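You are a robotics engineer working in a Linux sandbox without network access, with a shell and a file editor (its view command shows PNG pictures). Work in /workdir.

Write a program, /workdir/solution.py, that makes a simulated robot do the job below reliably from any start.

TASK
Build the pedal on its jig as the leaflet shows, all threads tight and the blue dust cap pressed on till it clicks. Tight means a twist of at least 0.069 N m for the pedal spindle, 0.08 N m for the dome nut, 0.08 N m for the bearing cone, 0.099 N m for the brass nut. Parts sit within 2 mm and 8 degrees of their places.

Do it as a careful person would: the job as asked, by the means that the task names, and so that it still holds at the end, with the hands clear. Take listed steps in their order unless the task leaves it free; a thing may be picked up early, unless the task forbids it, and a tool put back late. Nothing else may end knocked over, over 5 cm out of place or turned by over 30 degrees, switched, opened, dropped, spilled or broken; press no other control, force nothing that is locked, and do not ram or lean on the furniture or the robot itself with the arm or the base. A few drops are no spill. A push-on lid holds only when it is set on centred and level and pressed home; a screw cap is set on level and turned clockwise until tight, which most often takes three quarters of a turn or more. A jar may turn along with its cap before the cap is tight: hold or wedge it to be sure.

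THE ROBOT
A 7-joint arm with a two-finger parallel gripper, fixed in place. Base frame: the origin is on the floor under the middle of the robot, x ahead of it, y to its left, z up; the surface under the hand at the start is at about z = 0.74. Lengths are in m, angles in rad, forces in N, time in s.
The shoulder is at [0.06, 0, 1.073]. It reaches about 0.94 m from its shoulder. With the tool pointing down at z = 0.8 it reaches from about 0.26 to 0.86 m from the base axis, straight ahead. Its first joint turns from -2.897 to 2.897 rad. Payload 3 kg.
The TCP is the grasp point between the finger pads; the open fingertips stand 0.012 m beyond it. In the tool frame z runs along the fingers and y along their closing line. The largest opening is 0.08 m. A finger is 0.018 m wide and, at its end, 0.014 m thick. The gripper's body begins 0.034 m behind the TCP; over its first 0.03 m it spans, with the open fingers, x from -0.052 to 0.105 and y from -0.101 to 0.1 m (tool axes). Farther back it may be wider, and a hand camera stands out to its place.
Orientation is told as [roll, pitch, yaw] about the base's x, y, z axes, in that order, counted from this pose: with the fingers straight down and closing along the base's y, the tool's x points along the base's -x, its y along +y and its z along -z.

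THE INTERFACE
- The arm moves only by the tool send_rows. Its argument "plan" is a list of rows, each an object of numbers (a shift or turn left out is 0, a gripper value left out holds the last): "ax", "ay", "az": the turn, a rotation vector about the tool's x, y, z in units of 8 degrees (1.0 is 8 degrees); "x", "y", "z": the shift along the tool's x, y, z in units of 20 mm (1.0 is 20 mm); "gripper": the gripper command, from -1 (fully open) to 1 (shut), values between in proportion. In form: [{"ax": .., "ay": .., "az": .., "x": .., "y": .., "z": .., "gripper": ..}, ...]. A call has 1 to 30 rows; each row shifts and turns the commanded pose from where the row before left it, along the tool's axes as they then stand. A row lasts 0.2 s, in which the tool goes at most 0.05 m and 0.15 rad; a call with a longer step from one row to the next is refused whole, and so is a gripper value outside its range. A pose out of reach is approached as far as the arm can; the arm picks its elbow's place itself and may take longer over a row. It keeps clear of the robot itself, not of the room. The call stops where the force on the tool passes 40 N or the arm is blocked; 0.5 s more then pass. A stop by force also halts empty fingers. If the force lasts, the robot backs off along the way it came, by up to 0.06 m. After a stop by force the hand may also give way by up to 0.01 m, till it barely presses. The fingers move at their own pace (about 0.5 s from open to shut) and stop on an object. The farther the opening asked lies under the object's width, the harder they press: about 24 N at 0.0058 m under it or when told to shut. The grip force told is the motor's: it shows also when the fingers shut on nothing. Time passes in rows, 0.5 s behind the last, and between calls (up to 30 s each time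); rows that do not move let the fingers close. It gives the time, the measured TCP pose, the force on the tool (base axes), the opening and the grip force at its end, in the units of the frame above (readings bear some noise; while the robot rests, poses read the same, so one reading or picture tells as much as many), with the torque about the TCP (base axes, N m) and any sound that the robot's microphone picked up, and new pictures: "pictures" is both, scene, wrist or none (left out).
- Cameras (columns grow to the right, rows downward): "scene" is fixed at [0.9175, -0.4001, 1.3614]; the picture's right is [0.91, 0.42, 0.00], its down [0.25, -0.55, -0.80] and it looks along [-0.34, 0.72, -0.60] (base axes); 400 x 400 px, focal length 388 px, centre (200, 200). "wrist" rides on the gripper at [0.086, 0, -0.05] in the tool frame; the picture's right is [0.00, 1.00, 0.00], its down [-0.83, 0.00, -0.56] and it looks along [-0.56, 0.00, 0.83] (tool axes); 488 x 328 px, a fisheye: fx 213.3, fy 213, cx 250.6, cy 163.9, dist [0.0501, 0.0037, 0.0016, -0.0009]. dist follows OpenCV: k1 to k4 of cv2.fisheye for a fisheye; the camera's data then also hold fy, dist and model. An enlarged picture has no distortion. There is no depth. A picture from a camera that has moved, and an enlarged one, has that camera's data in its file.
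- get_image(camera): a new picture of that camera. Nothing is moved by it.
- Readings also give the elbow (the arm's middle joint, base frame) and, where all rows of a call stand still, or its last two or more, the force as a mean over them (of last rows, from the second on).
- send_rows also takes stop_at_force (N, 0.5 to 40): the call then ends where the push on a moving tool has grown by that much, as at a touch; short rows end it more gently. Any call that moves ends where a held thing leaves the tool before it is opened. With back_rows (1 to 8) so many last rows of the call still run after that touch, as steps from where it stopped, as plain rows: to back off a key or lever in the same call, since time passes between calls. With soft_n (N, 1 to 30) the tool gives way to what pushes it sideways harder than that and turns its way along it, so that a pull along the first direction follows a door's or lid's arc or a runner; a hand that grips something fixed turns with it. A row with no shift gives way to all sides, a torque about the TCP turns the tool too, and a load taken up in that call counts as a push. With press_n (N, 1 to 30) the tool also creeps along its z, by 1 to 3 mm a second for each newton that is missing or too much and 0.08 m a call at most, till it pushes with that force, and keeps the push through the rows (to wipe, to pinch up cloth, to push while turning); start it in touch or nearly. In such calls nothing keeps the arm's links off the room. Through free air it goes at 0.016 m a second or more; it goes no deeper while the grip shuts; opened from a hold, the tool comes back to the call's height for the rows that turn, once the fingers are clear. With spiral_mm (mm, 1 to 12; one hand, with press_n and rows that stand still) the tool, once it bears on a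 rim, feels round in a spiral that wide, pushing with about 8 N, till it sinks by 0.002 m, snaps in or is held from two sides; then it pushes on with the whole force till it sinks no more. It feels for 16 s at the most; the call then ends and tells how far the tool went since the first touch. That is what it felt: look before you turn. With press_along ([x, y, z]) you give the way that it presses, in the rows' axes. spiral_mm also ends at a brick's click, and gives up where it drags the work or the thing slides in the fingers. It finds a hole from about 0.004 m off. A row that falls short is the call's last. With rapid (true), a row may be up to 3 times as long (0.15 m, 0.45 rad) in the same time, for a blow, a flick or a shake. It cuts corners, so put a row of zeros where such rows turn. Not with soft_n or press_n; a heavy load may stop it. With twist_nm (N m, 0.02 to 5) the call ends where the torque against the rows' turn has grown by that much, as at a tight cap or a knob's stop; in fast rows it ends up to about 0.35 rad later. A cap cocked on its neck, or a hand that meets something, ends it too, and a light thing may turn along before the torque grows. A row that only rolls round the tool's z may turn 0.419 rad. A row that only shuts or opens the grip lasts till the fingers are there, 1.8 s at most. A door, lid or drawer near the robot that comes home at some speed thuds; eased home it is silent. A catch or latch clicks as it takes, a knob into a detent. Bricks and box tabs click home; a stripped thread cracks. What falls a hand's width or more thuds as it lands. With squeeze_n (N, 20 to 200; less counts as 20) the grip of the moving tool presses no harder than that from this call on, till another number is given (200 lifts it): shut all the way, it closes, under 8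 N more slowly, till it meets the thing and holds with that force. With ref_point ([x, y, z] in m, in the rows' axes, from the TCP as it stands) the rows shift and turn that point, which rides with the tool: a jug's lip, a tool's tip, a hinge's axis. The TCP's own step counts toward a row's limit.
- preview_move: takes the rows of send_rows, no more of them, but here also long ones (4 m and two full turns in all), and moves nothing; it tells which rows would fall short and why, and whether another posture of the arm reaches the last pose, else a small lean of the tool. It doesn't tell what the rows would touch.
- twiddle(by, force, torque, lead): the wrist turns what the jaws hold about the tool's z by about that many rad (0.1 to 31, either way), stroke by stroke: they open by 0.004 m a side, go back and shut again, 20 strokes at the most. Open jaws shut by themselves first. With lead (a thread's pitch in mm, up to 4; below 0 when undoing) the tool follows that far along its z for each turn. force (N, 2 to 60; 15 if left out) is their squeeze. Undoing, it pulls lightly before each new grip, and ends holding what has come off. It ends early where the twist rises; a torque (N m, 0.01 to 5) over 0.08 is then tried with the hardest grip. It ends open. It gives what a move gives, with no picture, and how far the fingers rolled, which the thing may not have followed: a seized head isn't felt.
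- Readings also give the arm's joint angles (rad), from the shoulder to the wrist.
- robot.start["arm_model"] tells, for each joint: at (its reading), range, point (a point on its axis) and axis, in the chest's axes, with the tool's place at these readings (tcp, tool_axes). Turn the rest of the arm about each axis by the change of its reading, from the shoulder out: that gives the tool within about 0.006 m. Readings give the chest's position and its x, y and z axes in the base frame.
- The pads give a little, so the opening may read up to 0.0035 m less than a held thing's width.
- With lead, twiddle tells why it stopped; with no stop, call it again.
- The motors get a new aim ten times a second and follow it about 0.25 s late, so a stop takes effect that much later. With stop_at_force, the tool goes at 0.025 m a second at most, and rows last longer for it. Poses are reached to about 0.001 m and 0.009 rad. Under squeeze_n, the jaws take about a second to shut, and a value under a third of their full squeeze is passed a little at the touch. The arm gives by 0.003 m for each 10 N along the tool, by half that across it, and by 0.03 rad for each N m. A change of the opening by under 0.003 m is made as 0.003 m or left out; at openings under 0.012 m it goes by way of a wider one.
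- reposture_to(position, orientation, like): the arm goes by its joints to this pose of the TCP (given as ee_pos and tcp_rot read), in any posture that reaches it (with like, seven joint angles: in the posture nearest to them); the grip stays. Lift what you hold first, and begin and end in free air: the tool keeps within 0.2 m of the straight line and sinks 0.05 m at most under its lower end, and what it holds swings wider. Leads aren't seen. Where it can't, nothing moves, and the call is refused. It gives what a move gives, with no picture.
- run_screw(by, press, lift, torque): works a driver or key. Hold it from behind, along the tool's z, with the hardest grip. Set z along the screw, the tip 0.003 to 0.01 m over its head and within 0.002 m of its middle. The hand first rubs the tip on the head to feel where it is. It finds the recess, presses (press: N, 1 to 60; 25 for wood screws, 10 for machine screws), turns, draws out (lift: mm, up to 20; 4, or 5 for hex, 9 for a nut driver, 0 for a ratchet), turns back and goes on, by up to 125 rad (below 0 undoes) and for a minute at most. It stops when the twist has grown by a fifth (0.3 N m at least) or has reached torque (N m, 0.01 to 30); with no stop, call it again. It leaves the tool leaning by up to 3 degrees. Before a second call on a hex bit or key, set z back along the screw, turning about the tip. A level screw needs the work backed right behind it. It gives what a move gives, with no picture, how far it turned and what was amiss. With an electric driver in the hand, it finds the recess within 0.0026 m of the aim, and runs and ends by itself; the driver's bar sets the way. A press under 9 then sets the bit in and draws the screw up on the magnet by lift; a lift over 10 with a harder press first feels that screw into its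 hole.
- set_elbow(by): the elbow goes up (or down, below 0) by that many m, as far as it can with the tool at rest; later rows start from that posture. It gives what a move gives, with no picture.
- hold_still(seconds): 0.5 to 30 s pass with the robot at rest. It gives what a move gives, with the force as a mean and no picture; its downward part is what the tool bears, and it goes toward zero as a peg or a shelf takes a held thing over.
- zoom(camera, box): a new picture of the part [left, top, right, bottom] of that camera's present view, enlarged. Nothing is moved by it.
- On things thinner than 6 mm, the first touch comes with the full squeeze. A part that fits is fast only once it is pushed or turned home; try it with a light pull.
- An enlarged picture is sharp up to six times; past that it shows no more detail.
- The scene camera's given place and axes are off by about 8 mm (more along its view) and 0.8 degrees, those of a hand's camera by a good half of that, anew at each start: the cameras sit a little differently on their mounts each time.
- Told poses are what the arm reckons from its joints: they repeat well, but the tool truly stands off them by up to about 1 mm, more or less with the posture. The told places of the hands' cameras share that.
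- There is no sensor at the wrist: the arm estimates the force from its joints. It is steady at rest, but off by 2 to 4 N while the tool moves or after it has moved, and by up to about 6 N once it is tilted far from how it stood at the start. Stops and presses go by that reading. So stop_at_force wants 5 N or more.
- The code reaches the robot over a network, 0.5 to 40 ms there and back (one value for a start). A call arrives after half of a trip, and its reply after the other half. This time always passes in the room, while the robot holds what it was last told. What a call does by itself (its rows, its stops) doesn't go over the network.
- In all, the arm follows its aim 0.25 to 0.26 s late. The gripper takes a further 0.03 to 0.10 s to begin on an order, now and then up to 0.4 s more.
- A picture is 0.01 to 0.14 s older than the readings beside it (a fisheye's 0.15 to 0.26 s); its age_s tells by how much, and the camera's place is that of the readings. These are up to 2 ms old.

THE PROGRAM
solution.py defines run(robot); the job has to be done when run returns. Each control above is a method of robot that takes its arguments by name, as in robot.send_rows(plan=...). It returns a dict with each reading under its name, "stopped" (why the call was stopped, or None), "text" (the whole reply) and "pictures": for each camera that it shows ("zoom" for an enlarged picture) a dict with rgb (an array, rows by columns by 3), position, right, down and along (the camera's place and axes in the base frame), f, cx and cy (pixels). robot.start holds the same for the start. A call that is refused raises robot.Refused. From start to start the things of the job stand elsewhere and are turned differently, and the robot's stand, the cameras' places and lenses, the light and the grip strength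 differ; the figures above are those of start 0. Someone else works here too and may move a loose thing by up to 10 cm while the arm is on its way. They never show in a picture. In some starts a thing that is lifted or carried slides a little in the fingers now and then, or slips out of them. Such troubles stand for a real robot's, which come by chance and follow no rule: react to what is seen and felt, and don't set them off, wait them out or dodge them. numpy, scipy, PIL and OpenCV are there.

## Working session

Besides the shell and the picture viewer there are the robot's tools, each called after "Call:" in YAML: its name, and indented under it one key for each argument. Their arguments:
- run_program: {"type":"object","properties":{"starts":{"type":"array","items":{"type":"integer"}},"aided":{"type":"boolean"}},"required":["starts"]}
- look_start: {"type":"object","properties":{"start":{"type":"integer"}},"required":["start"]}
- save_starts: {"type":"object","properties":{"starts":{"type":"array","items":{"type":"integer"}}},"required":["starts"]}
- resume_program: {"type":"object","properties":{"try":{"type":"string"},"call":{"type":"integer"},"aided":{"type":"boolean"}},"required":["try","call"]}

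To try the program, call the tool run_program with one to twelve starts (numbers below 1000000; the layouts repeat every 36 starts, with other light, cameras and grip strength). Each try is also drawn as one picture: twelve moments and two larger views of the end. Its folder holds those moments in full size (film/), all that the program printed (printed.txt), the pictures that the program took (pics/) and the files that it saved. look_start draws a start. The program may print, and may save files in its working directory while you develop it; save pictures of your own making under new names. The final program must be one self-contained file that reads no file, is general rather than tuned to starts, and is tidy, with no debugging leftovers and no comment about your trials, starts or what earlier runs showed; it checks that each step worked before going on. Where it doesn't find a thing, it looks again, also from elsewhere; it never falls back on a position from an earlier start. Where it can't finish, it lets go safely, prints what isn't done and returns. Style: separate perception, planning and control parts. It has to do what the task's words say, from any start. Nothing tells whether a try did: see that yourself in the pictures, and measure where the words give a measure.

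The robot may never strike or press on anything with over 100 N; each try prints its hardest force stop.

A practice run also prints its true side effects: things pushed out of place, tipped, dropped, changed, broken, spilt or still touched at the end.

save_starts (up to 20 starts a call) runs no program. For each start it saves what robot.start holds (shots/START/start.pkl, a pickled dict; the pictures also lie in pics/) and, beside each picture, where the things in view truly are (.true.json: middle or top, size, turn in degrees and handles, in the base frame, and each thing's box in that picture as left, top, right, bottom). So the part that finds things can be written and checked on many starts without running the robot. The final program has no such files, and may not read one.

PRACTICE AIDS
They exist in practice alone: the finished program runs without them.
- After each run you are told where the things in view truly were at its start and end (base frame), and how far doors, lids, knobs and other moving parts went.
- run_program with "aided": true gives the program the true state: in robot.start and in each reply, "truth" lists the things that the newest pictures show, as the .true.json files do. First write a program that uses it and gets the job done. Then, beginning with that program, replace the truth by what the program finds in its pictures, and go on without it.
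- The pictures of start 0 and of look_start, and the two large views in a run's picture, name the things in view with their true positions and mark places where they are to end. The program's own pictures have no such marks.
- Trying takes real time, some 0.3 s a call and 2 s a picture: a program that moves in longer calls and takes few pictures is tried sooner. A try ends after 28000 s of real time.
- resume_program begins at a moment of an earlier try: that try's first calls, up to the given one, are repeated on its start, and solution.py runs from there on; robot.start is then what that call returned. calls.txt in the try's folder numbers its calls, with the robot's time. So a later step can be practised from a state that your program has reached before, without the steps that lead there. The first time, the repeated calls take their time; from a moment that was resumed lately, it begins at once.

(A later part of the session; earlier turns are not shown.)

```bash
cd /workdir; ls; ls src dev; wc -l src/*.py
```

```text
__pycache__
data
dev
m.png
m2.png
pics
runs
shots
solution.py
src
start0
dev:
__pycache__
a1.py
base.py
cal17.pkl
cal53.pkl
dimfit.py
e1.py
e2.py
e3.py
e4.py
e5.py
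e6.py
e7.py
e8.py
fit1.py
fit10.py
fit2.py
fit3.py
fit4.py
fit5.py
fit6.py
fit7.py
fit8.py
fit9.py
l.sh
lib.py
mk.sh
mont.py
p.py
p1.py
p_jig.pkl
p_jig2.pkl
s1.py
s2.py
s3.py
s4.py
s5.py
s6.py
t1.py
t2.py
t3.py
t4.py
t5.py
t6.py
t7.py
tr.py
v17.py
views17.pkl
x.py

src:
00_geometry.py
10_shape.py
12_models.py
14_kinds.py
16_steps.py
20_world.py
30_view.py
32_fit.py
34_search.py
36_bench.py
40_kin.py
42_space.py
44_grasp.py
60_arm.py
  108 src/00_geometry.py
  163 src/10_shape.py
  136 src/12_models.py
   84 src/14_kinds.py
   49 src/16_steps.py
   89 src/20_world.py
  174 src/30_view.py
  234 src/32_fit.py
  144 src/34_search.py
  159 src/36_bench.py
   97 src/40_kin.py
   86 src/42_space.py
  293 src/44_grasp.py
  104 src/60_arm.py
 1920 total
```

```bash
cd /workdir; cat src/00_geometry.py src/10_shape.py src/12_models.py
```

```text
"""Builds the block pedal on its jig.

The file has four parts: models (shapes of the parts, the fixtures and the hand), perception
(model-based vision with the wrist camera), planning (kinematics, clearance, grasps) and
control (motions and the steps of the leaflet).
"""
import copy
import functools
import itertools
import math
from dataclasses import dataclass

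import cv2
import numpy as np
from scipy.spatial import ConvexHull, cKDTree
from scipy.spatial.transform import Rotation

MM = 0.001
DEG = math.pi / 180
X, Y, Z = np.eye(3)


def unit(v):
    v = np.asarray(v, float)
    return v / np.maximum(np.linalg.norm(v, axis=-1, keepdims=True), 1e-12)


def wrap(angle, period=2 * math.pi):
    return (angle + period / 2) % period - period / 2


def rot(vector):
    """Rotation matrix of a rotation vector."""
    return cv2.Rodrigues(np.asarray(vector, float))[0]


def rotvec(matrix):
    return Rotation.from_matrix(matrix).as_rotvec()


def turn_onto(a, b):
    """The shortest rotation that takes direction a to direction b."""
    a, b = unit(a), unit(b)
    axis = np.cross(a, b)
    if np.linalg.norm(axis) < 1e-9:
        axis = np.cross(a, X if abs(a[0]) < 0.9 else Y)
    return rot(unit(axis) * math.atan2(np.linalg.norm(np.cross(a, b)), a @ b))


def heading(v):
    return math.atan2(v[1], v[0])


def along(angle):
    return np.array([math.cos(angle), math.sin(angle), 0.0])


class Pose:
    """A rigid transform; `a @ b` chains two and `a(points)` maps points."""

    def __init__(self, p=(0, 0, 0), R=None):
        self.p = np.array(p, float)
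        self.R = np.eye(3) if R is None else np.array(R, float)

    def __matmul__(self, other):
        return Pose(self.R @ other.p + self.p, self.R @ other.R)

    def __call__(self, points):
        return np.asarray(points) @ self.R.T + self.p

    def inv(self):
        return Pose(-self.R.T @ self.p, self.R.T)

    def shifted(self, by):
        return Pose(self.p + by, self.R)

    def turned(self, vector, about=None):
        """Turned by a rotation vector (outer axes) about a point, by default its origin."""
        about = self.p if about is None else about
        R = rot(vector)
        return Pose(about + R @ (self.p - about), R @ self.R)

    def toward(self, other, share):
        return Pose(self.p + share * (other.p - self.p), self.R @ rot(share * rotvec(self.R.T @ other.R)))

    def gap(self, other):
        """Distance and angle to another pose."""
        return np.linalg.norm(self.p - other.p), np.linalg.norm(rotvec(self.R.T @ other.R))

    @property
    def yaw(self):
        return heading(self.R[:, 0])

    @property
    def tilt(self):
        return math.acos(np.clip(self.R[2, 2], -1, 1))


def upright(p, yaw=0.0):
    return Pose(p, rot(yaw * Z))


def between(start, end, step, turn):
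    """Poses on the straight way to `end`, at most `step` and `turn` apart."""
    distance, angle = start.gap(end)
    n = max(1, math.ceil(max(distance / step, angle / turn) - 1e-9))
    return [start.toward(end, (i + 1) / n) for i in range(n)]

# ----------------------------------------------------------------------------------------------
# Models
# ----------------------------------------------------------------------------------------------

class Shape:
    """A solid made of convex pieces, with the edges that a camera can see on it.

    It is built in millimetres and kept in metres.
    """

    SIDES = 12

    def __init__(self, spacing=1.5):
        self.spacing = spacing
        self.pieces = []    # corner points and bounding planes of each convex piece
        self.edges = []     # point and tangent of each sample on a sharp edge
        self.limbs = []     # centre, radius, slope of each sample on a round surface's outline

    def _count(self, length):
        return max(1, int(length / self.spacing + 0.63))

    def line(self, a, b):
        a, b = np.array(a, float), np.array(b, float)
        n = self._count(np.linalg.norm(b - a))
        self.edges += [(*(a + (b - a) * (i + 0.5) / n), *unit(b - a)) for i in range(n)]
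        return self

    def outline(self, polygon, z):
        for a, b in zip(polygon, [*polygon[1:], polygon[0]]):
            self.line((*a, z), (*b, z))
        return self

    def circle(self, r, z, at=(0, 0), span=(0, 360)):
        n = max(8, self._count(r * (span[1] - span[0]) * DEG))
        for t in (span[0] + (span[1] - span[0]) * (np.arange(n) + 0.5) / n) * DEG:
            c, s = math.cos(t), math.sin(t)
            self.edges.append((at[0] + r * c, at[1] + r * s, z, -s, c, 0))
        return self

    def solid(self, lower, z0, upper, z1):
        """A convex piece between two anticlockwise polygons."""
        a = np.array([(*q, z0) for q in lower], float)
        b = np.array([(*q, z1) for q in upper], float)
        normals = unit(np.cross(np.roll(a, -1, 0) - a + np.roll(b, -1, 0) - b, b - a))
        planes = [(*n, n @ q) for n, q in zip(normals, a)] + [(0, 0, -1, -z0), (0, 0, 1, z1)]
        self.pieces.append((np.vstack([a, b]), np.array(planes)))
        return self

    def prism(self, polygon, z0, z1, lower=True, upper=True, sides=True):
        self.solid(polygon, z0, polygon, z1)
        for wanted, z in ((lower, z0), (upper, z1)):
            if wanted:
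                self.outline(polygon, z)
        if sides:
            for q in polygon:
                self.line((*q, z0), (*q, z1))
        return self

    def lathe(self, profile, at=(0, 0), rims=None):
        """A round solid from (radius, height) pairs; `rims` lists those that show as edges."""
        for (r0, z0), (r1, z1) in zip(profile, profile[1:]):
            if z1 > z0:
                self.solid(ngon(self.SIDES, r0, at), z0, ngon(self.SIDES, r1, at), z1)
                n = self._count(z1 - z0)
                self.limbs += [(*at, z0 + t * (z1 - z0), r0 + t * (r1 - r0), (r1 - r0) / (z1 - z0))
                               for t in (np.arange(n) + 0.5) / n]
        for i in range(len(profile)) if rims is None else rims:
            self.circle(*profile[i], at)
        return self

    def done(self, halo=-0.06):
        """Ends the building. The solid hides what lies within `halo` of it."""
        self.edges = np.array(self.edges, float).reshape(-1, 6) * [MM, MM, MM, 1, 1, 1]
        self.limbs = np.array(self.limbs, float).reshape(-1, 5) * [MM, MM, MM, MM, 1]
        self.corners = [corners * MM for corners, _ in self.pieces]
        most = max(len(planes) for _, planes in self.pieces)
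        self.planes = np.array([np.resize(planes, (most, 4)) for _, planes in self.pieces]) * [1, 1, 1, MM]
        points = np.vstack(self.corners + [self.edges[:, :3]])
        self.hull = points[ConvexHull(points).vertices]
        self.low, self.high = points.min(0), points.max(0)
        self.centre = (self.low + self.high) / 2
        self.radius = np.linalg.norm(self.hull - self.centre, axis=1).max()
        self.halo = halo * MM
        return self

    def skin(self):
        """Points spread over the solid's surface."""
        gap = max(2.5 * MM, self.radius / 25)
        points = []
        for corners in self.corners:
            lower, upper = np.split(corners, 2)
            rings = [lower + t * (upper - lower) for t in steps(np.abs(upper - lower).max(), gap)]
            middle = upper.mean(0)
            rings += [middle + t * (upper - middle) for t in steps(np.abs(upper - middle).max(), 1.6 * gap)]
            for ring in rings:
                points += [a + np.outer(steps(np.linalg.norm(b - a), gap)[1:], b - a)
                           for a, b in zip(ring, np.roll(ring, -1, 0))]
        points = np.vstack(points)
        return points[np.unique(np.round(points / (0.6 * gap)), axis=0, return_index=True)[1]]

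    def core(self):
        """Points spread evenly through the solid."""
        points = np.random.default_rng(0).uniform(self.low, self.high, (1500, 3))
        return points[self.distance(points) < 0][:60]

    def contour(self, eye):
        """Points and tangents of all edges and outlines, for an eye in the shape's frame."""
        points, tangents = [self.edges[:, :3]], [self.edges[:, 3:]]
        centre, r, slope = self.limbs[:, :3], self.limbs[:, 3], self.limbs[:, 4]
        to_eye = eye - centre
        cosine = (r + slope * to_eye[:, 2]) / np.maximum(np.hypot(to_eye[:, 0], to_eye[:, 1]), 1e-9)
        ok = np.abs(cosine) < 0.97
        for side in (1, -1):
            t = np.arctan2(to_eye[ok, 1], to_eye[ok, 0]) + side * np.arccos(cosine[ok])
            out = np.stack([np.cos(t), np.sin(t), 0 * t], 1)
            points.append(centre[ok] + r[ok, None] * out)
            tangents.append(unit(slope[ok, None] * out + Z))
        return np.vstack(points), np.vstack(tangents)

    def hides(self, points, eye):
        """Which of the points (shape's frame) the solid hides from the eye."""
        normals, offsets = self.planes[..., :3].reshape(-1, 3), self.planes[..., 3].ravel() + self.halo
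        start = (points @ normals.T - offsets).reshape(len(points), *self.planes.shape[:2])
        end = (normals @ eye - offsets).reshape(self.planes.shape[:2])
        with np.errstate(divide='ignore', invalid='ignore'):
            t = start / (start - end)
        enters = np.where(start > 0, np.where(end > 0, np.inf, t), 0).max(2)
        leaves = np.where((start <= 0) & (end > 0), t, 1).min(2)
        return (enters < leaves).any(1)

    def distance(self, points):
        """A lower bound of each point's distance to the solid; below 0 inside it."""
        heights = points @ self.planes[..., :3].reshape(-1, 3).T - self.planes[..., 3].ravel()
        return heights.reshape(len(points), *self.planes.shape[:2]).max(2).min(1)


def steps(length, gap):
    """Even shares from 0 to 1 of a length, at most `gap` apart."""
    return np.linspace(0, 1, 1 + max(1, math.ceil(length / gap - 1e-9)))


def ngon(n, r, at=(0, 0), start=0.0):
    angles = start * DEG + 2 * math.pi * np.arange(n) / n
    return [(at[0] + r * math.cos(t), at[1] + r * math.sin(t)) for t in angles]


def hexagon(flats, at=(0, 0), start=30.0):
    return ngon(6, flats / math.sqrt(3), at, start)


def rect(x0, x1, y0, y1, cut=0.0):
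    if not cut:
        return [(x0, y0), (x1, y0), (x1, y1), (x0, y1)]
    return [(x0, y0 + cut), (x0 + cut, y0), (x1 - cut, y0), (x1, y0 + cut),
            (x1, y1 - cut), (x1 - cut, y1), (x0 + cut, y1), (x0, y1 - cut)]


def box(w, d, at=(0, 0), cut=0.0):
    return rect(at[0] - w / 2, at[0] + w / 2, at[1] - d / 2, at[1] + d / 2, cut)


def plate_into(shape, z0, z1):
    """The outline that both end plates share."""
    half, side, cut, bulge = 48, 14.1, 4, 17
    shape.solid(box(96, 28.2, cut=cut), z0, box(96, 28.2, cut=cut), z1)
    shape.solid(ngon(12, bulge), z0, ngon(12, bulge), z1)
    meet, angle = math.sqrt(bulge ** 2 - side ** 2), math.asin(side / bulge) / DEG
    for z, k in itertools.product((z0, z1), (1, -1)):
        path = [(meet, -side), (half - cut, -side), (half, cut - side), (half, side - cut),
                (half - cut, side), (meet, side)]
        for a, b in zip(path, path[1:]):
            shape.line((k * a[0], a[1], z), (k * b[0], b[1], z))
        shape.circle(bulge, z, span=(k * angle, k * (180 - angle))[::k])
    return shape


def ring_shape(outer, inner, z0, z1, spacing=1.0):
    return Shape(spacing).lathe([(outer, z0), (outer, z1)]).circle(inner, z0).circle(inner, z1)


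def rod_plate_shape():
    shape = plate_into(Shape(), 4.5, 7).circle(5.8, 7).lathe([(13.4, 0), (13.4, 4.5)], rims=[0]).circle(12, 0)
    for x in (-30, 30):
        shape.prism(box(5.8, 5.8, (x, 0)), 7, 75.5, lower=False)
        shape.lathe([(2.95, 75.5), (2.95, 84.8), (2, 85.8)], (x, 0), rims=[2])
    return shape.done()


def cup_plate_shape():
    shape = plate_into(Shape(), 0, 2.5).lathe([(13.4, 2.5), (13.4, 5.8)], rims=[1]).circle(12.05, 5.8)
    for z in (0, 2.5):
        shape.circle(3.4, z, (-30, 0)).circle(3.4, z, (30, 0))
    return shape.circle(5.3, 0).done()


def block_shape():
    """The origin lies in the square hole, the slot is on the +x side and open at the top."""
    half = [(-11, -10.5), (-9.5, -12), (16.2, -12), (17.7, -10.5)]
    slot = [(17.7, -6), (15.7, -6), (15.7, -8.4), (11, -8.4)]
    mirrored = [(x, -y) for x, y in (half + slot)[::-1]]
    shape = Shape().prism(half + mirrored[4:], 0, 69.8, upper=False, sides=False)
    shape.outline(half + slot + mirrored, 69.8).outline(box(6.8, 6.8), 0).outline(box(6.8, 6.8), 69.8)
    for x, y in rect(-10.3, 17, -11.8, 11.8):
        shape.line((x, y, 0), (x, y, 69.8))
    for y in (-6, 6):
        shape.line((17.7, y, 11.2), (17.7, y, 69.8))
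    return shape.line((17.7, -6, 11.2), (17.7, 6, 11.2)).done()


def jig_shape():
    shape = Shape(2.0).solid(box(112, 74), 0, box(112, 74), 12)
    shape.lathe([(16, 12), (16, 32.3), (16, 46.3)], rims=[1, 2])
    for x, y in itertools.product((-48.8, 48.8), (-28.9, 28.9)):
        shape.prism(hexagon(10.3, (x, y)), 12, 14.4, lower=False, sides=False)
    for y in (-17.1, 17.1):
        shape.lathe([(2.45, 12), (2.45, 69.5), (0.8, 71.5)], (36, y), rims=[])
    return shape.done()


def finger_shape(side):
    """One finger in the tool's frame, with the jaws shut."""
    def across(x, near, far):
        return rect(-x, x, *sorted((side * near, side * far)))

    shape = Shape(0.7).solid(across(8.5, 0, 14.3), -5.5, across(8.4, 0, 14.3), 9.5)
    shape.solid(across(8.4, 0, 14.3), 9.5, across(6, 0, 13.5), 12)
    shape.solid(across(9.5, 13, 25), -22, across(8.8, 8, 15), -5.5)
    shape.solid(across(10.5, 9, 26), -36, across(9.5, 13, 25), -22)
    for a, b in (((8.45, 9.37, -4.5), (8.45, 9.37, 8)), ((-8.25, 1, -5.5), (-8.25, 7, -5.5)),
                 ((7.4, 1, 10.85), (7.4, 11, 10.85)), ((8.45, 14.3, -4.5), (8.45, 14.3, 8)),
                 ((7, 8, -5.5), (-8, 8, -5.5))):
        shape.line(np.multiply(a, (1, side, 1)), np.multiply(b, (1, side, 1)))
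    return shape.done(halo=0.5)


def hand_shape():
    """The hand without its fingers, in the tool's frame: palm, cable box, camera, boom and wrist."""
    shape = Shape().solid(box(56, 202), -100, box(52, 202), -34)
    shape.prism(rect(-52, -26, -24, 24), -97, -47)
    shape.solid(rect(74, 118, -22, 22), -63, rect(96, 104, -22, 22), -40)
    shape.solid(rect(84, 98, -22, 22), -87, rect(74, 118, -22, 22), -63)
    shape.prism(rect(26, 98, -14, 14), -112, -80)
    shape.prism(rect(-46, 46, -92, 46, cut=20), -145, -100)
    return shape.prism(ngon(8, 52), -270, -145).done()


def board_shape(pegs, holders=()):
    """A parts board. Each peg is its place and the radius and top of each of its steps."""
    shape = Shape(3.0).prism(box(175, 235), 0, 10, lower=False, sides=False)
    for at, *profile in pegs:
        for (r, top), foot in zip(profile, [10] + [top for _, top in profile]):
            shape.lathe([(r, foot), (r, top)], at, rims=[1])
    for at in holders:
        shape.prism(box(15, 24, at), 10, 24, lower=False)
    return shape.done()


def leaflet_shape():
    """The leaflet on its stand; the origin is the middle of its lower edge and it leans toward +y."""
    shape = Shape(8.0).solid(rect(-210, 210, 0, 160), 0, rect(-210, 210, 135, 137), 265)
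    corners = [(-210, 0, 0), (210, 0, 0), (210, 135, 265), (-210, 135, 265)]
    for a, b in zip(corners, corners[1:] + corners[:1]):
        shape.line(a, b)
    return shape.done()


def spindle_shape():
    profile = [(7, 0), (7, 12), (7.5, 12), (7.5, 19.7), (12.9, 19.7), (12.9, 21.2), (9.9, 21.2), (9.9, 25.4),
               (8.9, 26.4), (6, 26.4), (6, 29.8), (5.4, 30.6), (5.4, 105.1), (3.85, 106.7), (3.85, 127.3),
               (3.05, 128.9)]
    return Shape().lathe(profile, rims=[4, 5, 7, 8, 12, 15]).done()


def barrel_shape():
    shape = Shape().lathe([(8.5, 1.1), (8.5, 68.9)], rims=[]).circle(6, 1).circle(6, 69)
    for z in (0, 70):
        shape.circle(8.5, z).circle(7, z)
    return shape.done()


def cage_shape():
    """The brass ring, with three of its balls to rest on."""
    shape = ring_shape(10.8, 6.4, 1.25, 2.8)
    for at in ngon(3, 8.5):
        shape.solid(ngon(4, 0.5, at), 0, ngon(4, 0.5, at), 4)
    return shape.done()


def dome_nut_shape():
    shape = Shape(0.7).prism(hexagon(11), 0, 8).circle(3.05, 0)
    return shape.lathe([(5.45, 8), (4.65, 10.2), (3.55, 12)], rims=[0, 2]).done()


def cone_shape():
    shape = Shape(1.0).lathe([(7, 0), (9.75, 2), (9.75, 4.5)]).prism(hexagon(15), 4.5, 12)
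    return shape.circle(4.1, 12).circle(4.1, 0).done()
```

```bash
cd /workdir; cat src/14_kinds.py src/16_steps.py src/20_world.py
```

```text
UNSEEN, WOOD, BOARD, METAL, BLACK, TEAL, BLUE, RED, AMBER, BRASS = range(10)


@dataclass(eq=False)
class Kind:
    """What there is to know about a sort of thing in order to find it and to take it."""

    shape: Shape
    colour: int
    period: int = 0         # degrees about its axis after which it looks the same; 0 if it is round
    rests: tuple = ()       # directions, other than its axis, that point up when it lies still
    pinches: tuple = ()     # closing line, width and contact points (mm) of each way to grip it; best first
    reversible: bool = False    # whether it works either way up
    squeeze: float = 200    # the hardest grip that it may get (N)

    def orientations(self, step, ups=None):
        """Its attitudes on a level surface, about `step` apart."""
        for up in ups or (Z, *self.rests):
            on_end = abs(up[2]) == 1
            period = self.period * DEG if on_end else 2 * math.pi
            for share in steps(period, step)[1:]:
                yield rot(share * period * Z) @ turn_onto(up, Z)

    def turns(self):
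        """The turns about its axis that leave it looking the same."""
        return [Pose(R=rot(angle * DEG * Z)) for angle in range(0, 360, self.period or 15)]

    def twins(self):
        """The same with its reversals."""
        return self.turns + [pose.turned(math.pi * X, self.shape.centre) for pose in self.turns if self.reversible]

    def nearest_rest(self, up):
        """The direction nearest to `up` (its own axes) that points up in one of its rests."""
        turns = [twin.R for twin in self.twins] + [rot(heading(up) * Z)] * (not self.period)
        return max((R @ unit(rest) for rest in (Z, *self.rests) for R in turns), key=lambda rest: rest @ up)


KINDS = {
    'spindle': Kind(spindle_shape(), BLACK, 0, [(1, 0, -0.09)], [(X, 10.8, [(0, 0, 96), (0, 0, 70)])]),
    'seal': Kind(ring_shape(14.1, 10.1, 0, 4.5).done(), RED, 0, [], [(X, 28.2, [(0, 0, 3)])], True, 20),
    'cage': Kind(cage_shape(), BOARD, 0, [], [(X, 21.6, [(0, 0, 2.5)])], True, 20),
    'rod plate': Kind(rod_plate_shape(), METAL, 180, [(0, 0.98, -0.18), (0.98, 0, -0.19)],
                      [(X, 65.8, [(0, 0, 68), (0, 0, 50), (0, 0, 30)]), (Y, 5.8, [(30, 0, 66), (30, 0, 40)])]),
    'barrel': Kind(barrel_shape(), METAL, 0, [X], [(X, 17, [(0, 0, 61), (0, 0, 45)])], True),
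    'block': Kind(block_shape(), BLACK, 360, [-Z, X, -X, Y, -Y],
                  [(Y, 25.4, [(3, 0, 60), (3, 0, 48), (3, 0, 35), (3, 0, 12)]),
                   (X, 28.7, [(3.35, 0, 60), (3.35, 0, 45), (3.35, 0, 15)]), (Z, 69.8, [(3, 0, 34.9)])]),
    'reflector': Kind(Shape().prism(box(3.7, 15.6), 0, 57.9).done(), AMBER, 180, [X],
                      [(Y, 15.6, [(0, 0, 55), (0, 0, 42)]), (X, 3.7, [(0, 0, 53)])], True, 20),
    'cup plate': Kind(cup_plate_shape(), METAL, 180, [-Z], [(Y, 34, [(0, 0, 2)]), (Y, 28.2, [(32, 0, 2)])]),
    'dome nut': Kind(dome_nut_shape(), METAL, 60, [-Z, X], [(X, 11, [(0, 0, 5.5)]), (Y, 12.7, [(0, 0, 5)])]),
    'cone': Kind(cone_shape(), BLACK, 60, [-Z, (0.96, 0, -0.29)], [(X, 15, [(0, 0, 9.5)]), (Y, 19.5, [(0, 0, 4)])]),
    'washer': Kind(ring_shape(9, 4.8, 0, 2).done(), METAL, 0, [], [(X, 18, [(0, 0, 2)])], True, 20),
    'brass nut': Kind(Shape(1.0).prism(hexagon(13), 0, 7).circle(4.1, 7).circle(4.1, 0).done(), BRASS, 60,
                      [X], [(X, 13, [(0, 0, 5)]), (Y, 15, [(0, 0, 3.5)])], True),
    'cap': Kind(Shape().lathe([(15.5, 0), (15.5, 24.1), (12, 28.1)]).circle(13.4, 0).done(), BLUE, 0,
                [-Z, X], [(X, 31, [(0, 0, 19), (0, 0, 13), (0, 0, 7)])], squeeze=20),
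}
JIG = Kind(jig_shape(), TEAL, 360)
LEAFLET = Kind(leaflet_shape(), METAL, 360)

# What each board carries when it is stocked: the part and the place of its foot (mm).
STOCK = ([('seal', -61, -94, 24), ('cage', -1, -94, 22), ('cage', 59, -94, 22), ('cup plate', -1, -42, 24),
          ('barrel', 39, 82, 10), ('spindle', -46, 82, 12), ('rod plate', -1, 17, 17.5)],
         [('washer', 0, -40, 22), ('cone', -58, -40, 20), ('brass nut', 58, -40, 20), ('cap', 58, 20, 10),
          ('reflector', -58, 21, 10), ('reflector', 0, 21, 10), ('block', -48, 84, 10), ('block', 38, 83, 10),
          ('dome nut', -30, -93, 18), ('dome nut', 30, -93, 18)])
BOARDS = (Kind(board_shape([((-61, -94), (12, 24), (9, 28)), ((-1, -94), (9, 22), (5.2, 25)),
                            ((59, -94), (9, 22), (5.2, 25)), ((-1, -42), (9, 24), (4.5, 28)),
                            ((-1, 17), (10, 22), (4.8, 28)), ((39, 82), (5, 30)), ((-46, 82), (12, 31))]), BOARD),
          Kind(board_shape([((0, -40), (7.5, 22), (3.4, 24)), ((-58, -40), (5.3, 20), (3.3, 30)),
                            ((58, -40), (5.3, 20), (3.3, 26)), ((58, 20), (12, 17)),
                            ((-30, -93), (4.5, 18), (2.2, 23)), ((30, -93), (4.5, 18), (2.2, 23)),
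                            ((-48, 84), (2.8, 25)), ((38, 83), (2.8, 25))], holders=[(-58, 21), (0, 21)]), BOARD))
BLANK = board_shape([])

FINGERS = {side: finger_shape(side) for side in (1, -1)}
PALM = Shape().solid(box(56, 202), -100, box(50, 202), -34).done(halo=0)
HAND = hand_shape()
CAMERA_MOUNT = Pose(np.array([87.55, 0.61, -51.0]) * MM, rot([-0.46816, -0.46731, 1.51953]))



@dataclass(frozen=True)
class Thread:
    """How a part is screwed on. Heights are in mm."""

    pitch: float
    torque: float       # well above the least that counts as tight (N m)
    bites: float        # height of its foot above the bench where the thread begins to hold it up
    grip: float         # height of the TCP above its foot while it is turned
    lowest: float = 0   # height above the bench under which the turning fingers would meet other parts


@dataclass(frozen=True)
class Step:
    """A step of the leaflet. Heights are those of the part's foot above the bench, in mm."""

    part: str
    mate: int           # the step whose part it goes onto; None for the jig
    x: float            # its place along the mate's x axis
    turn: float         # degrees between its x axis and the mate's
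    entry: float        # where it meets the mate
    release: float      # from where down it may be let go
    seat: float
    thread: Thread = None
    snaps: bool = False


DOME_THREAD = Thread(1.0, 0.13, 145.5, 13.5, 156.5)
STEPS = (
    Step('spindle', None, 0, 0, 46.3, 43, 34.4, Thread(1.2, 0.12, 41.2, 100)),
    Step('seal', 0, 0, 0, 163.3, 135, 55.7),
    Step('cage', 0, 0, 0, 163.3, 135, 60.6),
    Step('rod plate', 0, 0, 0, 159, 64, 60.3),
    Step('barrel', 0, 0, 0, 163.3, 110, 67.4),
    Step('block', 3, 30, 0, 146.1, 108, 67.2),
    Step('block', 3, -30, 180, 146.1, 108, 67.2),
    Step('reflector', 5, 13.35, 0, 137, 104, 77),
    Step('reflector', 6, 13.35, 0, 137, 104, 77),
    Step('cup plate', 3, 0, 0, 163.3, 141.5, 137),
    Step('dome nut', 3, 30, 0, 146.1, 147.2, 139.3, DOME_THREAD),
    Step('dome nut', 3, -30, 0, 146.1, 147.2, 139.3, DOME_THREAD),
    Step('cage', 0, 0, 0, 163.3, 153, 140),
    Step('cone', 0, 0, 0, 163.3, 157, 142.6, Thread(1.0, 0.13, 149.5, 17.5)),
    Step('washer', 0, 0, 0, 163.3, 160, 154.5),
    Step('brass nut', 0, 0, 0, 163.3, 163.8, 156.4, Thread(1.0, 0.16, 162.4, 13)),
    Step('cap', 0, 0, 0, 163.3, 147, 139.5, snaps=True),
)
SWEEP = 110 * DEG   # of one stroke on a thread, centred where the jaws close across the pedal

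class Thing:
    """Something on the bench. It has no pose while its place is unknown."""

    def __init__(self, name, kind, pose=None, deck=None, home=None):
        self.name, self.kind, self.shape, self.pose = name, kind, kind.shape, pose
        self.deck = deck    # half length, half width and height of a flat top that things can stand on
        self.home = home    # the board that has a peg for it, and its place there

    @property
    def centre(self):
        return self.pose(self.shape.centre)


class World:
    """What the robot knows of the bench."""

    def __init__(self):
        self.level = 0.74
        self.jig = Thing('jig', JIG, deck=(0.056, 0.037, 0.012))
        self.leaflet = Thing('leaflet', LEAFLET)
        self.boards = [Thing('board', kind, deck=(0.087, 0.117, 0.01)) for kind in BOARDS]
        self.clutter = []
        self.built = []         # the parts of the steps that are done
        self.table = None       # the corners of the table's top
        self.parts = [Thing(name, KINDS[name], home=(board, np.array(place) * MM))
                      for board, stock in zip(self.boards, STOCK) for name, *place in stock]

    def known(self, without=()):
        things = [self.jig, self.leaflet] + self.boards + self.clutter + self.parts
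        return [thing for thing in things if thing.pose is not None and thing not in without]

    def bodies(self, without=()):
        return [(thing.shape, thing.pose) for thing in self.known(without)]

    def floor(self, points):
        """Height of the table, board or jig base under each point."""
        heights = np.full(np.shape(points)[:-1], self.level)
        for thing in [self.jig] + self.boards:
            if thing.pose is not None:
                local = (points - thing.pose.p) @ thing.pose.R
                heights[(np.abs(local[..., :2]) < thing.deck[:2]).all(-1)] = self.level + thing.deck[2]
        return heights


    def taken(self, part, pose):
        """Whether another part fills the room that this one would take in that pose."""
        core = pose(part.shape.core)
        return any(np.mean(other.shape.distance(other.pose.inv()(core)) < 0) > 0.6
                   for other in self.parts if other is not part and other.pose is not None)

    def bears(self, part, pose):
        """Whether the part could lie there, on the table or on something that stands on it."""
        corners = pose(part.shape.hull)
        on_table = cv2.pointPolygonTest(np.float32(self.table[:, :2]), pose(part.shape.centre)[:2], True) > -6 * MM
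        return on_table and -6 * MM < (corners[:, 2] - self.floor(corners)).min() < 6 * MM

    def loose(self):
        return [part for part in self.parts if part not in self.built]

    def mate(self, step):
        return self.jig if step.mate is None else self.built[step.mate]

    def seat(self, step, height=None):
        """The pose of a step's part in line with its mate's mouth, at its seat or another height (mm)."""
        mate = self.mate(step).pose
        mouth = mate([step.x * MM, 0, self.level + step.entry * MM - mate.p[2]])
        height = step.seat if height is None else height
        yaw = mate.yaw if self.mate(step).kind.period else self.jig.pose.yaw
        return upright([*mouth[:2], self.level + height * MM], yaw + step.turn * DEG)

    def height(self, pose):
        """Of a pose above the bench, in mm."""
        return (pose.p[2] - self.level) / MM

    def settled(self, part, pose):
        """The nearest pose in which the part rests flat, on its peg or on what is under it."""
        centre = pose(part.shape.centre)
        R = turn_onto(pose.R @ part.kind.nearest_rest(pose.R[2]), Z) @ pose.R
        pose = Pose(centre - R @ part.shape.centre, R)
        corners = pose(part.shape.hull)
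        lowest = corners[:, 2].min()
        floors = [self.floor(centre)]
        for other in self.parts:
            board, place = other.home
            if other.kind is part.kind and np.linalg.norm((board.pose(place) - centre)[:2]) < 6 * MM:
                floors.append(self.level + place[2])
        drop = min((lowest - floor for floor in floors), key=abs)
        return pose.shifted(-drop * Z) if abs(drop) < 4 * MM else pose
```

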